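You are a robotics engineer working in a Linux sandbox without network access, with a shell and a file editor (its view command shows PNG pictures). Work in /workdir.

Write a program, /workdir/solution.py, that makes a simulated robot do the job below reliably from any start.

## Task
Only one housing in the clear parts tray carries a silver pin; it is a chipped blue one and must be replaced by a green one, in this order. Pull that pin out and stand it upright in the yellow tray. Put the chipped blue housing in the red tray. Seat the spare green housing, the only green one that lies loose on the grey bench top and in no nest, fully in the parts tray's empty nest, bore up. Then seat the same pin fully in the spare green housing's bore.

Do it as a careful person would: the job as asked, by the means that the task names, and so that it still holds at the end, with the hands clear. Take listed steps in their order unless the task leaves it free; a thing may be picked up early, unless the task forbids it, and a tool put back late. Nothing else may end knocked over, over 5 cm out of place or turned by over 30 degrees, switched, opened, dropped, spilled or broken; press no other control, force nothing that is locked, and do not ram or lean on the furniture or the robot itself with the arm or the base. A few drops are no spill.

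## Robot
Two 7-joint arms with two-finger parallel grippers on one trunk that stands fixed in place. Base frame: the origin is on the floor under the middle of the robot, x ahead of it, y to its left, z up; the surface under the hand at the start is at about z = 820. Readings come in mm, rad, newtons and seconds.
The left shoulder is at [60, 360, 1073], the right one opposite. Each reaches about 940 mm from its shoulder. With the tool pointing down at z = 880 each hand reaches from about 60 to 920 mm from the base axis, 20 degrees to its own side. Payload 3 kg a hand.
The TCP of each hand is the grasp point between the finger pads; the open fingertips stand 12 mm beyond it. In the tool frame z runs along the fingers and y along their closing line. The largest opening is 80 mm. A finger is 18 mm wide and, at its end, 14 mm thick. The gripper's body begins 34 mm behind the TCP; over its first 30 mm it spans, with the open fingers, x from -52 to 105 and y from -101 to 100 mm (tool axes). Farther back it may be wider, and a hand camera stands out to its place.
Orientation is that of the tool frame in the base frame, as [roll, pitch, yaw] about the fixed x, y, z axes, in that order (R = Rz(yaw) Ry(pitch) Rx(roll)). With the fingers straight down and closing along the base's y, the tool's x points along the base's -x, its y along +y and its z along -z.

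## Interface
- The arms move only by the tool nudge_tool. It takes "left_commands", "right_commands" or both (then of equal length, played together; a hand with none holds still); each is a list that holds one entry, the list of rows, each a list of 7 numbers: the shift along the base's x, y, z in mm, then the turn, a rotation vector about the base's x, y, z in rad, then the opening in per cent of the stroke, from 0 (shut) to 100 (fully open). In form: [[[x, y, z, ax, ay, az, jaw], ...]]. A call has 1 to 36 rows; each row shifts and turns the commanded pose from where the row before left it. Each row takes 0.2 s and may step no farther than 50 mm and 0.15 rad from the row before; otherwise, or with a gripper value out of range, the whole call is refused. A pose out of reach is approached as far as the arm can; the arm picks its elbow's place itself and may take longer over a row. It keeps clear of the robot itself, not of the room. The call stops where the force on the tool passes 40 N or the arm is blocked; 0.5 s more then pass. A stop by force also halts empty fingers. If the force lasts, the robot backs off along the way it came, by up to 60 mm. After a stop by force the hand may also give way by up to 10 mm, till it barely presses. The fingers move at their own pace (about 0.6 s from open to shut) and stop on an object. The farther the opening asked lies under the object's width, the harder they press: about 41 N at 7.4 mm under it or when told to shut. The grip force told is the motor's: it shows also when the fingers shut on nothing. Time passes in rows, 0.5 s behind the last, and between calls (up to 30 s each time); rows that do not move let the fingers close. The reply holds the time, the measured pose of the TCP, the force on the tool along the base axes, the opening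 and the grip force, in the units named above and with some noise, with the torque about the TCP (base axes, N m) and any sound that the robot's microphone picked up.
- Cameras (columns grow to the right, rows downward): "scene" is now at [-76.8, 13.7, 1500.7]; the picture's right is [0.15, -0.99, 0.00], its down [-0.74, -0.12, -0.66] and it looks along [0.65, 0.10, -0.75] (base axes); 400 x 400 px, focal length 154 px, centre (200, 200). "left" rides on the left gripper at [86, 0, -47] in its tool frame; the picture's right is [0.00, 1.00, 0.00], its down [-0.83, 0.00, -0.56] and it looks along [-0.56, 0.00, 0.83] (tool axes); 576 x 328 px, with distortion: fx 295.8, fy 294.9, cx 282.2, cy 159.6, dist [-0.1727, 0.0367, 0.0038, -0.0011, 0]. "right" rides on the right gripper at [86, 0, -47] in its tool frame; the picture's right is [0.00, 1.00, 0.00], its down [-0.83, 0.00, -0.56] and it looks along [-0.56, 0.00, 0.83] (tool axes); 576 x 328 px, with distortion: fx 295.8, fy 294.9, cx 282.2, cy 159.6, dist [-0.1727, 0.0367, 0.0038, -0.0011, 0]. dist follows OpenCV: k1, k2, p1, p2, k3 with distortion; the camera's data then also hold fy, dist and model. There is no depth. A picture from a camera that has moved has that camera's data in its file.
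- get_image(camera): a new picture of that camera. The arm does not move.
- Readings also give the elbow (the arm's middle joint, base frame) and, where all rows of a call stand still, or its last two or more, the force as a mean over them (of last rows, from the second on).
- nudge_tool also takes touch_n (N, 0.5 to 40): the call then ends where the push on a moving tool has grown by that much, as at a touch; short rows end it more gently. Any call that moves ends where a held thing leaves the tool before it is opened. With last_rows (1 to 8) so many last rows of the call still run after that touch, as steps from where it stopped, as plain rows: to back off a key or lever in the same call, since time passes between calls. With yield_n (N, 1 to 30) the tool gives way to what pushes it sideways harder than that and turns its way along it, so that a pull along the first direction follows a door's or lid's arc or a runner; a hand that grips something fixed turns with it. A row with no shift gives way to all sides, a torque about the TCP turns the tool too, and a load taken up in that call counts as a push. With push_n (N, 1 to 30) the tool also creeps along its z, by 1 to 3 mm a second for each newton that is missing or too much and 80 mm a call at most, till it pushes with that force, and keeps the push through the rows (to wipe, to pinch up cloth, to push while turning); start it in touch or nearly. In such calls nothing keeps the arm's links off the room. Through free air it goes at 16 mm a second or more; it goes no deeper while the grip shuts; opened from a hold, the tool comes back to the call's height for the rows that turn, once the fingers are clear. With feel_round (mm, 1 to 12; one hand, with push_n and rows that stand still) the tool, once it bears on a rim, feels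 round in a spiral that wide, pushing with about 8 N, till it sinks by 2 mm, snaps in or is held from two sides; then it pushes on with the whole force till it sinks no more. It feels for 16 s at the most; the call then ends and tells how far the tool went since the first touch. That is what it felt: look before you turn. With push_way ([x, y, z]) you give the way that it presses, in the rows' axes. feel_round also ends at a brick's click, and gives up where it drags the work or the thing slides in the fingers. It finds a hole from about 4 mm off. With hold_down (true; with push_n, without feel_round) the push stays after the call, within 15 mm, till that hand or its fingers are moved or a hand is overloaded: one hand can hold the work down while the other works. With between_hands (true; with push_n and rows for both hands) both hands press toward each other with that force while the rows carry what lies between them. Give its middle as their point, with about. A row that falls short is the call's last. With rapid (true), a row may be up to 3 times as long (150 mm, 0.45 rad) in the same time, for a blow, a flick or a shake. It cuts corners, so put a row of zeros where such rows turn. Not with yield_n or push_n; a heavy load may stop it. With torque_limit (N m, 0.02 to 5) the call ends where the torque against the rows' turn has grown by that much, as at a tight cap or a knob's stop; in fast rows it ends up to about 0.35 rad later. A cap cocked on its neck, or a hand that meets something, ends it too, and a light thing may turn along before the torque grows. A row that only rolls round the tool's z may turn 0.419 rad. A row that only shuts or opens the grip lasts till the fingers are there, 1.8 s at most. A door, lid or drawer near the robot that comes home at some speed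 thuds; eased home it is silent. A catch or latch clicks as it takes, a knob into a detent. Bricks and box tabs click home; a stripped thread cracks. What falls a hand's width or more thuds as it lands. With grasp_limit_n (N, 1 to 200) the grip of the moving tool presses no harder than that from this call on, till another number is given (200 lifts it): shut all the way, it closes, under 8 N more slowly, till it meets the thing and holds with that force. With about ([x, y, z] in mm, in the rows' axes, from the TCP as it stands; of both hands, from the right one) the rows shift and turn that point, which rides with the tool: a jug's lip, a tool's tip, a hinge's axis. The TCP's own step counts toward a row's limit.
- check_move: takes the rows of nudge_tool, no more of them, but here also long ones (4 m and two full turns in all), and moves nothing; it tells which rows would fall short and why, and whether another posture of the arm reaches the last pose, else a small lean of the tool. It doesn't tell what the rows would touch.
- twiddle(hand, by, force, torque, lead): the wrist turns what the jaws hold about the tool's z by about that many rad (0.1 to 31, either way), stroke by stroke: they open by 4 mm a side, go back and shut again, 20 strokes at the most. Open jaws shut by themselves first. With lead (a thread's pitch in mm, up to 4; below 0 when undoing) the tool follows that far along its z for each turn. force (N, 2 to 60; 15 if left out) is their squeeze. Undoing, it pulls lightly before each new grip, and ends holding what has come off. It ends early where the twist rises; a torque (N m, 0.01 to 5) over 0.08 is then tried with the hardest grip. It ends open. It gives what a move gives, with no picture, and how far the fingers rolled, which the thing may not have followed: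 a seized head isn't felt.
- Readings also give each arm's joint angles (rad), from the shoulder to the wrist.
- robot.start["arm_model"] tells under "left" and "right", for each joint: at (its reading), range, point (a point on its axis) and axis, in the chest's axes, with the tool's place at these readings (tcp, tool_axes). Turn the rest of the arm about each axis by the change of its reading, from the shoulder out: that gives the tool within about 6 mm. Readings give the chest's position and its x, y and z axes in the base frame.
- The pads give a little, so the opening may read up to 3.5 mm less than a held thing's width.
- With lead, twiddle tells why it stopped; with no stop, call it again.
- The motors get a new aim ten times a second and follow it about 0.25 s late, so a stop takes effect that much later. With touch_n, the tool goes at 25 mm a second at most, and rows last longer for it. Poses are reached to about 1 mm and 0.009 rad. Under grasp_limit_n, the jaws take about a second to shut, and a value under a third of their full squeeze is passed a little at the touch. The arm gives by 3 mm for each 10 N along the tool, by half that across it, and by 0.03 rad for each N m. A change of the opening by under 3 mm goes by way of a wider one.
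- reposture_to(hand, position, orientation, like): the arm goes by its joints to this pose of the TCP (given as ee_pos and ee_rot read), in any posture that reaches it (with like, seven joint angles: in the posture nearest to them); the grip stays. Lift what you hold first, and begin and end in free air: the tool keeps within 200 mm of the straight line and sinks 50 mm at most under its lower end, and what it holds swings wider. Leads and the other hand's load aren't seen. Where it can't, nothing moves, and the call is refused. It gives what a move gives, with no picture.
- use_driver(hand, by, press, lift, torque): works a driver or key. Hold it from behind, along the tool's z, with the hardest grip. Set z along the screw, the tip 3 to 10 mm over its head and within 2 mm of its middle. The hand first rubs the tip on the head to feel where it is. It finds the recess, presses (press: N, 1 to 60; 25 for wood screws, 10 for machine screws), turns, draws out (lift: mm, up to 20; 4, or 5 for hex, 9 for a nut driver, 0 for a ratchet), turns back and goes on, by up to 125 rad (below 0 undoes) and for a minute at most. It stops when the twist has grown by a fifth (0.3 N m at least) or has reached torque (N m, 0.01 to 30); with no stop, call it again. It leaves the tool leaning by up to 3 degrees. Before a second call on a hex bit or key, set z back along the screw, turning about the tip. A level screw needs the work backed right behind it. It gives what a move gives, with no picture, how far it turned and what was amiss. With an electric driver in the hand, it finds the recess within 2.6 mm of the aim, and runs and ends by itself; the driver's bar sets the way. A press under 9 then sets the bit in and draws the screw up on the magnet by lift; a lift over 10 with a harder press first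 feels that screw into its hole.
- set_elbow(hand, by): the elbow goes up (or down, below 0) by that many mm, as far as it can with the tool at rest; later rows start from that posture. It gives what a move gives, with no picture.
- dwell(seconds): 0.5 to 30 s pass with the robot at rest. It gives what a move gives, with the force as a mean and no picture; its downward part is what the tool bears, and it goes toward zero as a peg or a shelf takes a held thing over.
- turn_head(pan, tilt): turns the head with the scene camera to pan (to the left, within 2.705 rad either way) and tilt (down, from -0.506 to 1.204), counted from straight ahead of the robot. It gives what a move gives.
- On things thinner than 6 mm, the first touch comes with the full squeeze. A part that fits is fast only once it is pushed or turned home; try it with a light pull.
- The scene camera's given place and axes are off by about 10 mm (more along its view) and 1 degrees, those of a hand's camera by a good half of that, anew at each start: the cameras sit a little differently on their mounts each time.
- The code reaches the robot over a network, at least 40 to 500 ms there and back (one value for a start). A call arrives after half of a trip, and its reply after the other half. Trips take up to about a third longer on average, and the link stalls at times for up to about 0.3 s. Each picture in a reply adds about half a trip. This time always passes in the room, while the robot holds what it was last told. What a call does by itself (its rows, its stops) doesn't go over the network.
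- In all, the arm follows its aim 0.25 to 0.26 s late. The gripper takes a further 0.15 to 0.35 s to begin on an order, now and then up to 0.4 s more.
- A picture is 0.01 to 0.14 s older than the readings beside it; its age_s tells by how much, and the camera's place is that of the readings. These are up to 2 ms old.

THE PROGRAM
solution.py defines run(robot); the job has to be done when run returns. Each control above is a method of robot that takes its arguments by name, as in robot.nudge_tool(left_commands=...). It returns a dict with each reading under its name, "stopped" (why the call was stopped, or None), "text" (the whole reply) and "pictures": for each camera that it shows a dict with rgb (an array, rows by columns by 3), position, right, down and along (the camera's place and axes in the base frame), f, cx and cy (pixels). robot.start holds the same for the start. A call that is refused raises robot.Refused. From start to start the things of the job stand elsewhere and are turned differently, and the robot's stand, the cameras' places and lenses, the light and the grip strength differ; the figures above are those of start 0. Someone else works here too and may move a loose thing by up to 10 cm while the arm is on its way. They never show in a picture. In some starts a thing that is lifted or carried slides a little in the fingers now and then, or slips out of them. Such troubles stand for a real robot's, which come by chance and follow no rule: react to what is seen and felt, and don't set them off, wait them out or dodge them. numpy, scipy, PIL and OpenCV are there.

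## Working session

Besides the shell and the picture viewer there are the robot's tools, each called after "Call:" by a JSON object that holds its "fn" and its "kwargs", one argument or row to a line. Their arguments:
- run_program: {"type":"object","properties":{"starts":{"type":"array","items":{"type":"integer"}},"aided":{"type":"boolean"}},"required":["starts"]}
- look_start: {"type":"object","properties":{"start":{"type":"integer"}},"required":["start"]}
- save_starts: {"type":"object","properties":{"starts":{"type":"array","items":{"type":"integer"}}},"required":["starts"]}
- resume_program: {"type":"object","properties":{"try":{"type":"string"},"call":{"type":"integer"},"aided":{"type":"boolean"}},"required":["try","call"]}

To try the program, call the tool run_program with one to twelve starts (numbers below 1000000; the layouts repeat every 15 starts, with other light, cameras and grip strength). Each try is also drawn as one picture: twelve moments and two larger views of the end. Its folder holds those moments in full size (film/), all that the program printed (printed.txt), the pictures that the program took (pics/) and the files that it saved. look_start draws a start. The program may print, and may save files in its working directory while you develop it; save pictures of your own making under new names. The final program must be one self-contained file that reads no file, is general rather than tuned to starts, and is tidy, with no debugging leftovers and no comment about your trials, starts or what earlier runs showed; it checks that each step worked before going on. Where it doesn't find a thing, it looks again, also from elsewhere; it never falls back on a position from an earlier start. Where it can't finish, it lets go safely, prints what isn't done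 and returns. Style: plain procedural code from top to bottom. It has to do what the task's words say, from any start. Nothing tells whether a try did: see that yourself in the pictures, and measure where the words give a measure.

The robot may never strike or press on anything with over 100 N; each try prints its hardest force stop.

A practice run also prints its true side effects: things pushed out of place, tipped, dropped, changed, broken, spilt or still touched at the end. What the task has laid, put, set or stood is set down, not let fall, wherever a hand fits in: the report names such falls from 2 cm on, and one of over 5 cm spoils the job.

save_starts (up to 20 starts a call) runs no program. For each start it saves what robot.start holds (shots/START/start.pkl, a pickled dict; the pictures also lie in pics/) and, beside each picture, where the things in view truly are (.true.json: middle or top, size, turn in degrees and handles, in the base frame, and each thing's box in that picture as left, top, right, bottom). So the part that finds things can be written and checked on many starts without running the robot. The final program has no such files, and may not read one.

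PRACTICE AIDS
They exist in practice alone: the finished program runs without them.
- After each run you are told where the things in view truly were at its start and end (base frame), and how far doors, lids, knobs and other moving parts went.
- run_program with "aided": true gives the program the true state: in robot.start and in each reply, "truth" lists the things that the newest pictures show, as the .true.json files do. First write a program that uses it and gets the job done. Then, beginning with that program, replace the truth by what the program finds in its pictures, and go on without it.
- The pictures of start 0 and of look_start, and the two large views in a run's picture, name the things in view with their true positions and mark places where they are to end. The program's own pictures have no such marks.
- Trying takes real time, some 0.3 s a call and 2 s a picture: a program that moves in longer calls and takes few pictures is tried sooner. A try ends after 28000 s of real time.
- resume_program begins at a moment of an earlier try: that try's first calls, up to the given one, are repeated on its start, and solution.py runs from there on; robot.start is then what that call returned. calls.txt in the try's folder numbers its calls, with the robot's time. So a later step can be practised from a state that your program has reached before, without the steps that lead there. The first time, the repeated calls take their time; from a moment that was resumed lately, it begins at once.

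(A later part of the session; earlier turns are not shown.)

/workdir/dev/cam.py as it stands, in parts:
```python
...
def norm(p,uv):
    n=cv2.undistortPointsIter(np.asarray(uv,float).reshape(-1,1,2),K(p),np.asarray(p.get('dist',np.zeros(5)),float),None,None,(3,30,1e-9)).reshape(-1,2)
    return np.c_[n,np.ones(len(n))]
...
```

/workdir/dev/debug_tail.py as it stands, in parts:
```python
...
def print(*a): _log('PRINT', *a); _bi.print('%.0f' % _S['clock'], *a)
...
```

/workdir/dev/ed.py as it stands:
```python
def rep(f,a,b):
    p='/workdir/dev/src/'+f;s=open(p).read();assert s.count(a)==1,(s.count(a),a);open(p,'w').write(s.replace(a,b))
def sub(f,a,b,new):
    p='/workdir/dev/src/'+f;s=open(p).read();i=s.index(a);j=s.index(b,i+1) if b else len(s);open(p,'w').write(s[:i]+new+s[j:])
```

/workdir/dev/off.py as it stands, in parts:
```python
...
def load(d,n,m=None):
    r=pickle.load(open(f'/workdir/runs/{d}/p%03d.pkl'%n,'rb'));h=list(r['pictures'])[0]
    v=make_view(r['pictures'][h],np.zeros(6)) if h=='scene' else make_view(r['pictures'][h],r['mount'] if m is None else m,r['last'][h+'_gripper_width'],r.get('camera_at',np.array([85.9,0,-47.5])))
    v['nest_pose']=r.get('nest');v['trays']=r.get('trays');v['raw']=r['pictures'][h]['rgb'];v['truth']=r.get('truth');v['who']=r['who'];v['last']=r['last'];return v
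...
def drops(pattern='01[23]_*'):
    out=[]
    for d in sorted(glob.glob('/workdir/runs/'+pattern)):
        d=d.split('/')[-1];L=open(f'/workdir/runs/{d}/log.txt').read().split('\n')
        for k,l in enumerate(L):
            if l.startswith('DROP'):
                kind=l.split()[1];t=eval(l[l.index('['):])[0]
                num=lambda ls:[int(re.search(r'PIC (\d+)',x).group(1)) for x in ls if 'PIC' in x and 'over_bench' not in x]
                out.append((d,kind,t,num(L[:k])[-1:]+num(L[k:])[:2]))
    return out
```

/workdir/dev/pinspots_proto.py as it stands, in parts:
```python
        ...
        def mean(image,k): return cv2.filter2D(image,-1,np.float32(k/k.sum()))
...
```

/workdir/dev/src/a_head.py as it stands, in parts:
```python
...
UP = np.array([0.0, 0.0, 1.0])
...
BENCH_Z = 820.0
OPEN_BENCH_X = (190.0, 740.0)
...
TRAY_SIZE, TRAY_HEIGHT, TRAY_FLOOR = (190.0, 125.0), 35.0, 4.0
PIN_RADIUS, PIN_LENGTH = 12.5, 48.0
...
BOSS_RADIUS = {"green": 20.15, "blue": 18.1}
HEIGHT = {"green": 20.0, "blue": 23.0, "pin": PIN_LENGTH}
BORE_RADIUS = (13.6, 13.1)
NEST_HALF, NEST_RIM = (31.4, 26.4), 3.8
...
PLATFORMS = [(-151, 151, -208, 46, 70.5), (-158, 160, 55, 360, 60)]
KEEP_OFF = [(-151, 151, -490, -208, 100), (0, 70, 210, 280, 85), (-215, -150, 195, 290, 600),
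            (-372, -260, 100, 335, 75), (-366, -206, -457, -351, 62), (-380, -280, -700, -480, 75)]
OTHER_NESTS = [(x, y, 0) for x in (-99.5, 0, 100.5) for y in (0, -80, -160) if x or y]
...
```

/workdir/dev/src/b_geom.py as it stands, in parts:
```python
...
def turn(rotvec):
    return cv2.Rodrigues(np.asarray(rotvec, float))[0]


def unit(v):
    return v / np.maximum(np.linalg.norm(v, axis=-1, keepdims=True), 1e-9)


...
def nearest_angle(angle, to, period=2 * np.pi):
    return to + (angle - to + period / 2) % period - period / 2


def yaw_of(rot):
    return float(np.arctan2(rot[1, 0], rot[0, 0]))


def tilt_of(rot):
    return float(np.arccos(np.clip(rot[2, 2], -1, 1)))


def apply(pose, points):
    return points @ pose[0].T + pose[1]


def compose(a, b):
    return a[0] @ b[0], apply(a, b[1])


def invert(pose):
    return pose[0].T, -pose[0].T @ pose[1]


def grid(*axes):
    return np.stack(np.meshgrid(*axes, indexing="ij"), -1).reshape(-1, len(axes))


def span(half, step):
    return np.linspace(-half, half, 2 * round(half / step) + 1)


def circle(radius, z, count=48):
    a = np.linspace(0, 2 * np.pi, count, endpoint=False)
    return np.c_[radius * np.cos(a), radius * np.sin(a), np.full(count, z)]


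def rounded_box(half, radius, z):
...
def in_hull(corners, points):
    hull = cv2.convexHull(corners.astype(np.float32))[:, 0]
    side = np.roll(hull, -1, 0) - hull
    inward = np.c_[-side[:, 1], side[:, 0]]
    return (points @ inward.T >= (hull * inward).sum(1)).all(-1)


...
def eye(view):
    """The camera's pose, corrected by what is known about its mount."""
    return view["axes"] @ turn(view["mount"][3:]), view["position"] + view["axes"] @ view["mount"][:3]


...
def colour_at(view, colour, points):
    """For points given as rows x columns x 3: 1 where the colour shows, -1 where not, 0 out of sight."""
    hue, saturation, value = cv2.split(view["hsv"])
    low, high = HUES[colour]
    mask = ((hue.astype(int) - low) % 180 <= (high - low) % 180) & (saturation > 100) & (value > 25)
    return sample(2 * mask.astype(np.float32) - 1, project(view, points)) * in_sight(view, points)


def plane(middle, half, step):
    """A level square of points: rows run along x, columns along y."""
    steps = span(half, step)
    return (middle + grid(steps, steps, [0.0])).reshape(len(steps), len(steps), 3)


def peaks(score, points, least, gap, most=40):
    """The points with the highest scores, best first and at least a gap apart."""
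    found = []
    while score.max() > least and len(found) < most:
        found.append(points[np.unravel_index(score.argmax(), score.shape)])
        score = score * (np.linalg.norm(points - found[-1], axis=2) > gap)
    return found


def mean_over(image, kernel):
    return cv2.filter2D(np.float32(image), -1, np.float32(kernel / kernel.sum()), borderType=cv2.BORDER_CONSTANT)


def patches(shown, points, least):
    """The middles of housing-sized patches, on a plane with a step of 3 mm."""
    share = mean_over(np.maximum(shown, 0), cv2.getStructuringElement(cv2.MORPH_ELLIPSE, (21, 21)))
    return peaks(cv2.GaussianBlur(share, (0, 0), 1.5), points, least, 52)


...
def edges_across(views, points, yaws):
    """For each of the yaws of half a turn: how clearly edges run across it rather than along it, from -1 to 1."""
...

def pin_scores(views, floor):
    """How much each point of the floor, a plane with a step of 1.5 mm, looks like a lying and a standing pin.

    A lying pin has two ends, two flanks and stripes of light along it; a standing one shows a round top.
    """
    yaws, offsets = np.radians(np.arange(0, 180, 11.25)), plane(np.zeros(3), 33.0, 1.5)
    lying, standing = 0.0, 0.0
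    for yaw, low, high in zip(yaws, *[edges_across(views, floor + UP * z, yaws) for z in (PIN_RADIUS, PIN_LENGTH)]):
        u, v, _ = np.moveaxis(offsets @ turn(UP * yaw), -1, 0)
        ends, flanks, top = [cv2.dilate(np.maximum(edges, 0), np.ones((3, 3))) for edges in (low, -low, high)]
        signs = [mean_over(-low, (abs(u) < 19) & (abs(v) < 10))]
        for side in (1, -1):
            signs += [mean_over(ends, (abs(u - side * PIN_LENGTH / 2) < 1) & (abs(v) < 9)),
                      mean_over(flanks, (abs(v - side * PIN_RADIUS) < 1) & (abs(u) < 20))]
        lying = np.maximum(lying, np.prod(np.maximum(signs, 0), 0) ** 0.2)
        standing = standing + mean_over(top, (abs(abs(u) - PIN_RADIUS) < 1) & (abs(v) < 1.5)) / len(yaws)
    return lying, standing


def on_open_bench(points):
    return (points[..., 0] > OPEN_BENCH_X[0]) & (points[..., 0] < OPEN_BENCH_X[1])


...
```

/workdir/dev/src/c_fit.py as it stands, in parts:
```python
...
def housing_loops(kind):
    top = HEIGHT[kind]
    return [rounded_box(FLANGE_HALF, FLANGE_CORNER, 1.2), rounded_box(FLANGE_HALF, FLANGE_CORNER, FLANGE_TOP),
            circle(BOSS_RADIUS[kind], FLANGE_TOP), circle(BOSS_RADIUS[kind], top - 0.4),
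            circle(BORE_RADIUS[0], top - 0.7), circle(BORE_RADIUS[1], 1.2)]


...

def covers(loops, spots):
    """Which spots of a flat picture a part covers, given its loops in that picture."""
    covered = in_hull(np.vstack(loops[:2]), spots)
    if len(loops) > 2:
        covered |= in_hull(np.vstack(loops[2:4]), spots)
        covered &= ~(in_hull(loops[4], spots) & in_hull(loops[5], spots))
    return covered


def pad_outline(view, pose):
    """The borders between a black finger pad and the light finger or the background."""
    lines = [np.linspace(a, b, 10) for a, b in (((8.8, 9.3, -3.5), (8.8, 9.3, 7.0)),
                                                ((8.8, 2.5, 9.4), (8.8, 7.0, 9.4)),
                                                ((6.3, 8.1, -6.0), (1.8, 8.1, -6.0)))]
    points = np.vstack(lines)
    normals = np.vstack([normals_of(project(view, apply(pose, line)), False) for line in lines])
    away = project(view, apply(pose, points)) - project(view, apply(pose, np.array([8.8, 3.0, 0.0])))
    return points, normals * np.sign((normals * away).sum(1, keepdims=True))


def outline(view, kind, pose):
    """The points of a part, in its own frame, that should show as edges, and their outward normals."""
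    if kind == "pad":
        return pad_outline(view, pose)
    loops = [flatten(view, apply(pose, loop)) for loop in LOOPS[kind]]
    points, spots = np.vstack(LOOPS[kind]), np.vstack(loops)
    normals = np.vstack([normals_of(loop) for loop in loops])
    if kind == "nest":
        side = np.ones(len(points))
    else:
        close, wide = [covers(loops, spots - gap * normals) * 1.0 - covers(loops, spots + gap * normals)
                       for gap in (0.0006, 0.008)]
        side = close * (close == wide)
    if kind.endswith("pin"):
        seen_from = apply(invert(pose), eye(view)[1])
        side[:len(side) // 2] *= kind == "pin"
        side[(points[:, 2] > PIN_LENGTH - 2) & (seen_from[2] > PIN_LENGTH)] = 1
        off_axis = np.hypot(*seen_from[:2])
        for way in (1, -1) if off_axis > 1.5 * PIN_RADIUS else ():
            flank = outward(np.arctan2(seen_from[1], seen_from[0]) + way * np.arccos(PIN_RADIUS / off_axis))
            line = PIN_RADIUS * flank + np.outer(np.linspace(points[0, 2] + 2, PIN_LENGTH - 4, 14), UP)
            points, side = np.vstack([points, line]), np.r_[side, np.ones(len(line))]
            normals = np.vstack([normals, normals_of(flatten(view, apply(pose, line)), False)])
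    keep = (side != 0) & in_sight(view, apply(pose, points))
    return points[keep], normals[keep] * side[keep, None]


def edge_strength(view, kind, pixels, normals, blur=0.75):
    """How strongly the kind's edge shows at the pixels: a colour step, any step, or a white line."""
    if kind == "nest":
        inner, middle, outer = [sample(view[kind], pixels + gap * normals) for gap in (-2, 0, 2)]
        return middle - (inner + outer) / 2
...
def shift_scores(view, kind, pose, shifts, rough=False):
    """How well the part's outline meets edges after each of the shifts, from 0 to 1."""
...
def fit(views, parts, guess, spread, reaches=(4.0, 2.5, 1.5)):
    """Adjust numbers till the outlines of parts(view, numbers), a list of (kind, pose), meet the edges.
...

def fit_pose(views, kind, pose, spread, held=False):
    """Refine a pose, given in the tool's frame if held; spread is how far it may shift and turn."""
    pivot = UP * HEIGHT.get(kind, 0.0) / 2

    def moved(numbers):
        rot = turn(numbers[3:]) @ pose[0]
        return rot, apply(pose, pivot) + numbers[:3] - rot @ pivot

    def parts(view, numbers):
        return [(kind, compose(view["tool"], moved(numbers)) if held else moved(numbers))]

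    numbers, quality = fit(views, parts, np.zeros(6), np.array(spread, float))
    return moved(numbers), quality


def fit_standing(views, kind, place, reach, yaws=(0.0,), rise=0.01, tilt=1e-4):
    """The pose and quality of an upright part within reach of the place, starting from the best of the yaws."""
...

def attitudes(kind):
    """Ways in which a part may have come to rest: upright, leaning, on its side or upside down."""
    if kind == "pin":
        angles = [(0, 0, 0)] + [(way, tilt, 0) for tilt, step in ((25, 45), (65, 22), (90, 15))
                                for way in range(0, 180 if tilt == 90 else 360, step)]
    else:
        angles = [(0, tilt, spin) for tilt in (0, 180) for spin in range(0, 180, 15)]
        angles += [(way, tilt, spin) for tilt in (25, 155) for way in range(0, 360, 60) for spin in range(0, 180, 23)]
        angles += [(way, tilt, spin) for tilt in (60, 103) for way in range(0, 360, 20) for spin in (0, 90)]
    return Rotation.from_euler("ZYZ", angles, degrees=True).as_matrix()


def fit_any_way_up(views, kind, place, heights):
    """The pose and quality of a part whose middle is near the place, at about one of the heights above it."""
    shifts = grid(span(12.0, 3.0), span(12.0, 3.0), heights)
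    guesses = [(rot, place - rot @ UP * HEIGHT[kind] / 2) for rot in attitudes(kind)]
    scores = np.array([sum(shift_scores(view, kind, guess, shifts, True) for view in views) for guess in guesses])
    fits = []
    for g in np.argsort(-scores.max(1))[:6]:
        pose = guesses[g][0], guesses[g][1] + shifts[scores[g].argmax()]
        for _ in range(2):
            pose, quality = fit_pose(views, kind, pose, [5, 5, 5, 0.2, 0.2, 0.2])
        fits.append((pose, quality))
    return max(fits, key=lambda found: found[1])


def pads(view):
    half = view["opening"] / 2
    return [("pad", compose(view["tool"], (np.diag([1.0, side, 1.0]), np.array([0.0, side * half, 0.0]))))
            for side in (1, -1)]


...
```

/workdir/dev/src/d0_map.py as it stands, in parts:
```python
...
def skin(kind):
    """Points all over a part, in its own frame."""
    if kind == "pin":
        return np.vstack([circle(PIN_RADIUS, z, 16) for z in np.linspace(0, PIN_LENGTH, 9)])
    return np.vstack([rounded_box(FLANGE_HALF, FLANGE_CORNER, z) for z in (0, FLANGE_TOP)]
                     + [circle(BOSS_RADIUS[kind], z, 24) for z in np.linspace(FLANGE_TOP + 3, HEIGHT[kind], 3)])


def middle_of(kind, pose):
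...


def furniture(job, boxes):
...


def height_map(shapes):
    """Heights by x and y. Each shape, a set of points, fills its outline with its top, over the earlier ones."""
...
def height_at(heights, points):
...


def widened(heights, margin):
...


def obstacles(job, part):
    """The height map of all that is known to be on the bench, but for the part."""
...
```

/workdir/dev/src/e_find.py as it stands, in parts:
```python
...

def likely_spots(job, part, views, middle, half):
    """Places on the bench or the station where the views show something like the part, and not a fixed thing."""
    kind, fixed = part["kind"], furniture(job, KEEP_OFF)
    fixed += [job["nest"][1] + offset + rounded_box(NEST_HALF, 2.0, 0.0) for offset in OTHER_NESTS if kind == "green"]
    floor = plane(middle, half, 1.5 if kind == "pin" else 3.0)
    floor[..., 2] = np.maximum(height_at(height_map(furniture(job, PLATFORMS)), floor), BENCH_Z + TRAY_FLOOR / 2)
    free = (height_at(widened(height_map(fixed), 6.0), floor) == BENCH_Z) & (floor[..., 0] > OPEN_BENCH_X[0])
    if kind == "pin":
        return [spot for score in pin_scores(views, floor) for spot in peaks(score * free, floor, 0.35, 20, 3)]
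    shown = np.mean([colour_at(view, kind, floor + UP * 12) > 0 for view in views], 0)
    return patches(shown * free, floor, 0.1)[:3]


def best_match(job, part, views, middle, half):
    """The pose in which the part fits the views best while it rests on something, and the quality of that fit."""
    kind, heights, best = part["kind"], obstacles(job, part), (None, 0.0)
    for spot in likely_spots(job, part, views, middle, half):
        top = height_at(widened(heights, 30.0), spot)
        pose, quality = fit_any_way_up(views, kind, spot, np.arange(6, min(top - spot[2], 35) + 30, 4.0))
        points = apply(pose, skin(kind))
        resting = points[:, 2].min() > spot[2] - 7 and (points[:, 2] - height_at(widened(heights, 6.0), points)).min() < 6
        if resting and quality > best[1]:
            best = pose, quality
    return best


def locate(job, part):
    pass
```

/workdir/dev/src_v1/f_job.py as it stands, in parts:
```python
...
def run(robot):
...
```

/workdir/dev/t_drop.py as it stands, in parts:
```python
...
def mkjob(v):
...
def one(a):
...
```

```bash
cd /workdir/dev; cat > /tmp/e.py <<'E'
from ed import *
rep('a_head.py','BORE_RADIUS = (13.6, 13.1)','BORE_RADIUS = 13.45')
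rep('c_fit.py','circle(BORE_RADIUS[0], top - 0.7), circle(BORE_RADIUS[1], 1.2)]','circle(BORE_RADIUS, top - 0.5), circle(BORE_RADIUS, 0.5)]')
sub('c_fit.py','def covers','def pad_outline','''def covers(loops, spots):
    """Which spots of a flat picture lie within a part's silhouette, given its loops in that picture."""
    return np.any([in_hull(np.vstack(loops[k:k + 2]), spots) for k in (0, 2)[:len(loops) // 2]], 0)


''')
sub('c_fit.py','    if kind == "nest":\n        side','        off_axis','''    seen_from = apply(invert(pose), eye(view)[1])
    if kind == "nest":
        side = np.ones(len(points))
    else:
        close, wide = [covers(loops, spots - gap * normals) * 1.0 - covers(loops, spots + gap * normals)
                       for gap in (0.0006, 0.008)]
        side = close * (close == wide)
    if kind in BOSS_RADIUS:
        loop = np.repeat(range(len(loops)), [len(each) for each in loops])
        if seen_from[2] > HEIGHT[kind] + 0.3 * np.hypot(*seen_from[:2]):
            side[loop == 3], side[loop == 4] = 1, -1
        elif seen_from[2] < -0.3 * np.hypot(*seen_from[:2]):
            side[loop == 5] = 1
    if kind.endswith("pin"):
        side[:len(side) // 2] *= kind == "pin"
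        side[(points[:, 2] > PIN_LENGTH - 2) & (seen_from[2] > PIN_LENGTH)] = 1
''')
E
PYTHONPATH=. python3 /tmp/e.py; cat > /tmp/t4.py <<'E'
import sys
S=open('off.py').read().replace('/src/','/%s/'%sys.argv[1]);exec(S)
R={}
rng=np.random.default_rng(0)
for d in [x.split('/')[-1] for x in sorted(glob.glob('/workdir/runs/010_*'))]:
    L=[l.split() for l in open(f'/workdir/runs/{d}/log.txt') if ' PIC ' in l]
    for l in L:
        n,who=int(l[2]),l[3]
        for pat,kind,name,mode in (('green_in_nest>lower','green','spare','held'),('red_tray>lower','blue','chipp','held'),('green_in_nest>pick','green','spare','stand'),('red_tray>pick','blue','chipp','stand'),('look_at_nest>look_down_on','green','spare','nest'),('green_in_nest>let_go>look','green','spare','two')):
            if pat in who and not(mode=='nest' and 'pin_in' not in who):
                v=load(d,n)
                try: t=[t for t in v['truth'] if t['name'].startswith(name)][0]
                except: continue
                if t['tilt']>2: continue
                c=np.array(t['centre'],float);tp=(turn(UP*np.radians(t['yaw']+rng.normal()*2)),c-UP*HEIGHT[kind]/2+rng.normal(size=3)*(1,1,0))
                if mode=='held':
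                    g,q=fit_pose([v],kind,compose(invert(v['tool']),tp),[3,1,3,.015,.05,.05],True);p=compose(v['tool'],g)
                elif mode=='two': p,q=fit_standing([load(d,n-1),v],kind,tp[1],4.,[yaw_of(tp[0])],3.,.05)
                else: p,q=fit_standing([v],kind,tp[1],4.,[yaw_of(tp[0])])
                R.setdefault((kind,mode),[]).append([*(middle_of(kind,p)-c if 0 else apply(p,UP*HEIGHT[kind]/2)-c),np.degrees(tilt_of(p[0])),np.degrees(nearest_angle(yaw_of(p[0]),np.radians(t['yaw']),np.pi))-t['yaw'],q])
for k,r in R.items(): r=np.array(r);print(k,len(r),r.mean(0),r.std(0),'minq %.2f'%r[:,-1].min())
E
(python3 /tmp/t4.py src_v1 > /tmp/o1 2>&1 &) ; python3 /tmp/t4.py src; sleep 5; echo; cat /tmp/o1
```

```text
('blue', 'stand') 22 [-0.43  0.05  0.    0.   -0.22  0.29] [0.4  1.   0.   0.   0.18 0.04] minq 0.23
('blue', 'held') 21 [ 0.22 -0.12  1.18  3.9  -0.65  0.33] [0.67 0.74 1.1  1.76 1.76 0.07] minq 0.06
('green', 'stand') 29 [-3.65  0.16  0.    0.    6.61  0.28] [ 8.39  2.01  0.    0.   16.55  0.05] minq 0.18
('green', 'held') 30 [ 0.18  0.02  1.23  2.94 -0.36  0.36] [0.65 0.51 1.94 2.16 0.93 0.06] minq 0.18
('green', 'two') 10 [-0.18  0.24  0.21  0.83  0.06  0.31] [0.44 0.55 0.64 0.32 0.31 0.01] minq 0.29
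('green', 'nest') 8 [-0.26 -1.39  0.    0.   -0.08  0.3 ] [0.35 2.81 0.   0.   0.22 0.  ] minq 0.30

('blue', 'stand') 22 [-0.47  0.26  0.    0.   -0.26  0.75] [0.42 0.61 0.   0.   0.18 0.04] minq 0.67
('blue', 'held') 21 [-0.03  0.41  0.09  0.58 -0.11  0.8 ] [0.48 0.51 0.58 0.51 0.45 0.07] minq 0.57
('green', 'stand') 29 [-0.34  2.22  0.    0.   -0.62  0.68] [0.86 5.31 0.   0.   2.11 0.16] minq 0.28
('green', 'held') 30 [-0.1   0.3   0.36  0.54  0.11  0.91] [0.38 0.5  0.53 0.34 0.28 0.03] minq 0.85
('green', 'two') 10 [-0.2   0.29  0.51  0.31  0.08  0.63] [0.41 0.56 0.41 0.15 0.32 0.03] minq 0.59
('green', 'nest') 8 [-0.24  0.49  0.    0.   -0.09  0.48] [0.35 0.78 0.   0.   0.26 0.07] minq 0.38
```

```bash
cd /workdir/dev; sed -i 's/side\[loop == 3\], side\[loop == 4\] = 1, -1/side[loop == 3], side[loop == 4] = -1, 1/; s/side\[loop == 5\] = 1/side[loop == 5] = -1/' src/c_fit.py; python3 /tmp/t4.py src
```

```text
('blue', 'stand') 22 [-0.34  0.3   0.    0.   -0.42  0.63] [0.4  0.59 0.   0.   0.32 0.05] minq 0.51
('blue', 'held') 21 [-0.1   0.4  -0.3   0.89 -0.13  0.78] [0.46 0.5  0.55 0.69 0.43 0.05] minq 0.64
('green', 'stand') 29 [-0.36  2.23  0.    0.   -0.48  0.63] [0.85 5.24 0.   0.   2.32 0.18] minq 0.19
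('green', 'held') 30 [-0.19  0.26 -0.2   1.44  0.07  0.72] [0.82 0.46 2.23 2.33 0.45 0.09] minq 0.45
('green', 'two') 10 [-0.17  0.32  0.23  0.4   0.09  0.72] [0.41 0.56 0.46 0.2  0.32 0.02] minq 0.69
('green', 'nest') 8 [-0.23  0.42  0.    0.   -0.1   0.74] [0.36 0.64 0.   0.   0.24 0.02] minq 0.70
```

```bash
cd /workdir/dev; cat > /tmp/e.py <<'E'
from ed import *
rep('a_head.py','BORE_RADIUS = 13.45','BORE_RADIUS = (13.55, 13.1)')
rep('c_fit.py','circle(BORE_RADIUS, top - 0.5), circle(BORE_RADIUS, 0.5)]','circle(BORE_RADIUS[0], top - 0.7), circle(BORE_RADIUS[1], 1.2)]')
sub('c_fit.py','def covers','def pad_outline','''def covers(loops, spots):
    """Which spots of a flat picture a part covers, given its loops in that picture."""
    covered = in_hull(np.vstack(loops[:2]), spots)
    if len(loops) > 2:
        covered |= in_hull(np.vstack(loops[2:4]), spots)
        covered &= ~(in_hull(loops[4], spots) & in_hull(loops[5], spots))
    return covered


''')
sub('c_fit.py','    if kind in BOSS_RADIUS:\n        loop','    if kind.endswith("pin"):\n        side[:len','''    if kind in BOSS_RADIUS and abs(seen_from[2]) > 3.3 * off_axis:
        # Looking into the bore, its wall is dark, and the rims of the near face show all the way round.
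        loop = np.repeat(range(len(loops)), [len(each) for each in loops])
        for k, way in {3: -1, 4: 1, 5: 0}.items() if seen_from[2] > 0 else {4: 0, 5: -1}.items():
            side[loop == k] = way
''')
rep('c_fit.py','''        off_axis = np.hypot(*seen_from[:2])
''','')
rep('c_fit.py','''    seen_from = apply(invert(pose), eye(view)[1])
''','''    seen_from = apply(invert(pose), eye(view)[1])
    off_axis = np.hypot(*seen_from[:2])
''')
E
PYTHONPATH=. python3 /tmp/e.py; python3 /tmp/t4.py src
```

```text
('blue', 'stand') 22 [-0.45  0.26  0.    0.   -0.24  0.74] [0.42 0.61 0.   0.   0.18 0.04] minq 0.67
('blue', 'held') 21 [-0.05  0.42  0.01  0.61 -0.19  0.79] [0.46 0.5  0.63 0.55 0.47 0.07] minq 0.60
('green', 'stand') 29 [-0.35  2.23  0.    0.   -0.68  0.68] [0.86 5.32 0.   0.   2.17 0.16] minq 0.28
('green', 'held') 30 [-0.1   0.29  0.32  0.49  0.09  0.91] [0.38 0.5  0.52 0.31 0.29 0.03] minq 0.85
('green', 'two') 10 [-0.2   0.34  0.4   0.31  0.1   0.73] [0.41 0.57 0.43 0.08 0.31 0.02] minq 0.71
('green', 'nest') 8 [-0.23  0.39  0.    0.   -0.09  0.73] [0.36 0.65 0.   0.   0.25 0.02] minq 0.70
```

```bash
cd /workdir/dev; cat > /tmp/e.py <<'E'
from ed import *
sub('c_fit.py','def fit_any_way_up','def pads','''def fit_any_way_up(views, kind, place, heights):
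    """Poses, with their quality, for a part whose middle is near the place, at about one of the heights above it."""
    shifts = grid(span(12.0, 3.0), span(12.0, 3.0), heights)
    guesses = [(rot, place - rot @ UP * HEIGHT[kind] / 2) for rot in attitudes(kind)]
    scores = np.array([sum(shift_scores(view, kind, guess, shifts, True) for view in views) for guess in guesses])
    starts = [(guesses[g][0], guesses[g][1] + shifts[scores[g].argmax()])
              for g in np.argsort(-scores.max(1))[:3 if kind == "pin" else 6]]
    return [fit_pose(views, kind, pose, [5, 5, 5, 0.2, 0.2, 0.2], reaches=(6.0, 4.0, 2.5, 1.5)) for pose in starts]


''')
rep('c_fit.py','def fit_pose(views, kind, pose, spread, held=False):','def fit_pose(views, kind, pose, spread, held=False, **options):')
rep('c_fit.py','fit(views, parts, np.zeros(6), np.array(spread, float))','fit(views, parts, np.zeros(6), np.array(spread, float), **options)')
sub('e_find.py','def best_match','def locate','''def best_match(job, part, views, middle, half):
    """The pose in which the part fits the views best while it rests on something, and the quality of that fit."""
    kind, best = part["kind"], (None, 0.0)
    near, around = [widened(obstacles(job, part), margin) for margin in (6.0, 30.0)]
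    for spot in likely_spots(job, part, views, middle, half):
        heights = np.arange(7, min(height_at(around, spot) - spot[2], 35) + 30, 5.0)
        for pose, quality in fit_any_way_up(views, kind, spot, heights):
            points = apply(pose, skin(kind))
            above_floor, borne = points[:, 2].min() > spot[2] - 7, (points[:, 2] - height_at(near, points)).min() < 6
            if above_floor and borne and quality > best[1]:
                best = pose, quality
    return best


''')
E
PYTHONPATH=. python3 /tmp/e.py; cat > /tmp/t5.py <<'E'
exec(open('t_drop.py').read().split("if __name__")[0])
import cProfile,pstats
a=drops()[3]
cProfile.run('print(one(a))','/tmp/prof');pstats.Stats('/tmp/prof').sort_stats('tottime').print_stats(9)
E
python3 /tmp/t5.py | cut -c1-150 | grep -v '^$'
```

```text
start15 pin t90 | [ 48.7 -82.8   1.6] t85 q0.68 9s | [-0.4  1.3  1. ] t82 q0.77 6s
Mon Dec 21 21:34:58 2026    /tmp/prof
         2495284 function calls (2494028 primitive calls) in 14.526 seconds
   Ordered by: internal time
   List reduced from 370 to 9 due to restriction <9>
   ncalls  tottime  percall  cumtime  percall filename:lineno(function)
    19768    1.917    0.000    4.129    0.000 <string>:117(project)
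    29662    1.222    0.000    1.989    0.000 <string>:110(flatten)
    58001    0.964    0.000    0.964    0.000 {method 'reduce' of 'numpy.ufunc' objects}
      192    0.760    0.004    0.760    0.004 {filter2D}
    48659    0.651    0.000    0.651    0.000 {Rodrigues}
     2208    0.609    0.000    0.609    0.000 {remap}
      836    0.430    0.001    6.179    0.007 <string>:98(shift_scores)
    47538    0.385    0.000    0.385    0.000 <string>:38(apply)
```

```bash
cd /workdir/dev; cat > /tmp/e.py <<'E'
from ed import *
rep('b_geom.py','np.linalg.norm(points - found[-1], axis=2) > gap','np.linalg.norm((points - found[-1])[..., :2], axis=2) > gap')
sub('b_geom.py','def pin_scores','def on_open_bench','''def pin_guesses(views, floor, free):
    """The likeliest pins on the free points of the floor, a plane with a step of 1.5 mm: (place, attitudes, likeness).

    A lying pin has two ends, two flanks and stripes of light along it; a standing one shows a round top.
    """
    yaws, offsets = np.radians(np.arange(0, 180, 11.25)), plane(np.zeros(3), 33.0, 1.5)
    lying, standing = [], 0.0
    for yaw, low, high in zip(yaws, *[edges_across(views, floor + UP * z, yaws) for z in (PIN_RADIUS, PIN_LENGTH)]):
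        u, v, _ = np.moveaxis(offsets @ turn(UP * yaw), -1, 0)
        ends, flanks, top = [cv2.dilate(np.maximum(edges, 0), np.ones((3, 3))) for edges in (low, -low, high)]
        signs = [mean_over(-low, (abs(u) < 19) & (abs(v) < 10))]
        for side in (1, -1):
            signs += [mean_over(ends, (abs(u - side * PIN_LENGTH / 2) < 1) & (abs(v) < 9)),
                      mean_over(flanks, (abs(v - side * PIN_RADIUS) < 1) & (abs(u) < 20))]
        lying.append(free * np.prod(np.maximum(signs, 0), 0) ** 0.2)
        standing += free * mean_over(top, (abs(abs(u) - PIN_RADIUS) < 1) & (abs(v) < 1.5)) / len(yaws)
    lying, ways = np.max(lying, 0), np.degrees(yaws[np.argmax(lying, 0)])
    upright = attitudes([(0, 0, 0)] + [(way, 22, 0) for way in range(0, 360, 60)])
    guesses = [(at[:3], upright, at[3]) for at in peaks(standing, np.dstack([floor, standing]), 0.4, 15, 3)]
    for at in peaks(lying, np.dstack([floor, lying, ways]), 0.3, 15, 4):
        guesses.append((at[:3], attitudes(grid(at[4] + span(5, 5), 90 + span(30, 15), [0])), at[3]))
    return guesses


''')
rep('b_geom.py','def unit(v):','''def attitudes(angles):
    """Orientations for angles in degrees: the way that a part leans, how far it leans, and its turn about its axis."""
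    return Rotation.from_euler("ZYZ", angles, degrees=True).as_matrix()


def unit(v):''')
sub('c_fit.py','def attitudes','def pads','''HOUSING_ATTITUDES = attitudes(np.vstack([grid([0], [0, 180], np.arange(0, 180, 15)),
                                         grid(np.arange(0, 360, 60), [25, 155], np.arange(0, 180, 23)),
                                         grid(np.arange(0, 360, 20), [60, 103], [0, 90])]))


def fit_any_way_up(views, kind, place, rots, height):
    """Poses, with their quality, for a part whose middle is at most a height above the place."""
    rough = kind != "pin"
    steps = span(12.0, 3.0) if rough else span(4.5, 1.5)
    shifts = grid(steps, steps, np.arange(7.0, height, 5.0 if rough else 3.0))
    guesses = [(rot, place - rot @ UP * HEIGHT[kind] / 2) for rot in rots]
    scores = np.array([sum(shift_scores(view, kind, guess, shifts, rough) for view in views) for guess in guesses])
    starts = [(guesses[g][0], guesses[g][1] + shifts[scores[g].argmax()])
              for g in np.argsort(-scores.max(1))[:6 if rough else 2]]
    reaches = (6.0, 4.0, 2.5, 1.5) if rough else (3.0, 2.0, 1.5)
    return [fit_pose(views, kind, pose, [5, 5, 5, 0.2, 0.2, 0.2], reaches=reaches) for pose in starts]


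''')
sub('e_find.py','def likely_spots','def locate','''def guesses_for(job, kind, views, middle, half):
    """Where on the bench or the station the views show something of the kind that is not a fixed thing."""
    fixed = furniture(job, KEEP_OFF)
    fixed += [job["nest"][1] + offset + rounded_box(NEST_HALF, 2.0, 0.0) for offset in OTHER_NESTS if kind == "green"]
    floor = plane(middle, half, 1.5 if kind == "pin" else 3.0)
    floor[..., 2] = np.maximum(height_at(height_map(furniture(job, PLATFORMS)), floor), BENCH_Z + TRAY_FLOOR / 2)
    free = (height_at(widened(height_map(fixed), 6.0), floor) == BENCH_Z) & (floor[..., 0] > OPEN_BENCH_X[0])
    if kind == "pin":
        return pin_guesses(views, floor, free)
    shown = np.mean([colour_at(view, kind, floor + UP * 12) > 0 for view in views], 0)
    return [(spot, HOUSING_ATTITUDES, 1.0) for spot in patches(shown * free, floor, 0.1)[:2]]


def best_match(job, part, views, middle, half):
    """The pose in which the part fits the views best while it rests on something, and a score for it."""
    kind, best = part["kind"], (None, 0.0)
    near, around = [widened(obstacles(job, part), margin) for margin in (6.0, 30.0)]
    for spot, rots, likeness in guesses_for(job, kind, views, middle, half):
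        for pose, quality in fit_any_way_up(views, kind, spot, rots, min(height_at(around, spot) - spot[2], 35) + 30):
            points = apply(pose, skin(kind))
            above_floor, borne = points[:, 2].min() > spot[2] - 7, (points[:, 2] - height_at(near, points)).min() < 6
            if above_floor and borne and quality * likeness > best[1]:
                best = pose, quality * likeness
    return best


''')
E
PYTHONPATH=. python3 /tmp/e.py; OMP_NUM_THREADS=1 timeout 570 python3 t_drop.py
```

```text
start22 pin t0 | [1. 1. 5.] t1 q0.77 11s | [-3.6 -0.6  2. ] t10 q0.48 1s
start22 blue t23 | [-0.   0.7  1. ] t22 q0.75 5s | [-0.2  0.7  0.8] t23 q0.73 5s
start22 green t0 | [ 0.2  0.6 -1.2] t1 q0.74 5s | [-0.1  0.5 -1. ] t1 q0.70 6s
start15 pin t90 | [-0.1  0.5 -0.2] t90 q0.53 8s | [ 0.1 -0.4 -1.4] t97 q0.50 5s
start15 blue t0 | [ 0.2  0.6 -0.3] t0 q0.82 5s | [-0.3  0.9  0.1] t1 q0.74 6s
start15 green t5 | [-0.2  0.4  0.2] t5 q0.74 5s | [-0.6  0.5  0.4] t6 q0.67 6s
start16 pin t90 | [ 0.8 -1.4 -0.1] t96 q0.56 8s | [ 0.6  0.1 -0.6] t87 q0.57 5s
start16 blue t0 | none | [1.  0.3 0.7] t0 q0.74 7s
start16 green t0 | [ 0.9 -0.4  0.6] t1 q0.82 6s | [ 0.8  0.1 -0.1] t1 q0.76 7s
start18 pin t90 | [-38.6 -50.3  39.7] t20 q0.43 7s | [-1.  -0.9  0.8] t93 q0.47 5s
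start18 blue t3 | [-0.5 -1.3 -1.3] t3 q0.81 7s | [-0.4 -1.3 -0.9] t3 q0.83 6s
start18 green t0 | [-0.4 -0.7 -1.9] t0 q0.72 6s | [-0.3 -0.2 -0.9] t0 q0.71 6s
start20 pin t88 | [0.8 0.7 0.8] t87 q0.60 8s | [ 1.9  0.4 -0.1] t98 q0.50 8s
start20 blue t24 | [ 0.6  0.4 -2. ] t22 q0.77 6s | [ 0.7  0.1 -1.3] t23 q0.76 6s
start20 green t103 | [0.3 1.6 0.7] t102 q0.79 6s | [-0.1  1.3  1.1] t104 q0.81 6s
start24 pin t90 | [ 1.2 -1.4  0.1] t93 q0.58 11s | [ 1.9 -1.1 -3. ] t99 q0.48 5s
start24 blue t0 | [ 1.  -0.8  1.4] t1 q0.83 16s | [ 1.1 -0.4  1.1] t1 q0.87 16s
start24 green t0 | [ 0.1 -0.7  0.2] t1 q0.73 6s | [ 0.6 -0.4  0.2] t1 q0.67 6s
start29 pin t90 | [-0.4 -0.6  0. ] t88 q0.58 10s | [-0.6 -0.4  0.3] t86 q0.61 4s
start29 blue t0 | [-0.6 -0.3 -0.7] t0 q0.76 6s | [-0.6 -0.1  0.2] t0 q0.80 6s
start29 green t8 | [-0.5 -0.2  0.5] t8 q0.77 6s | [-0.5 -0.1  0.7] t9 q0.78 6s
```

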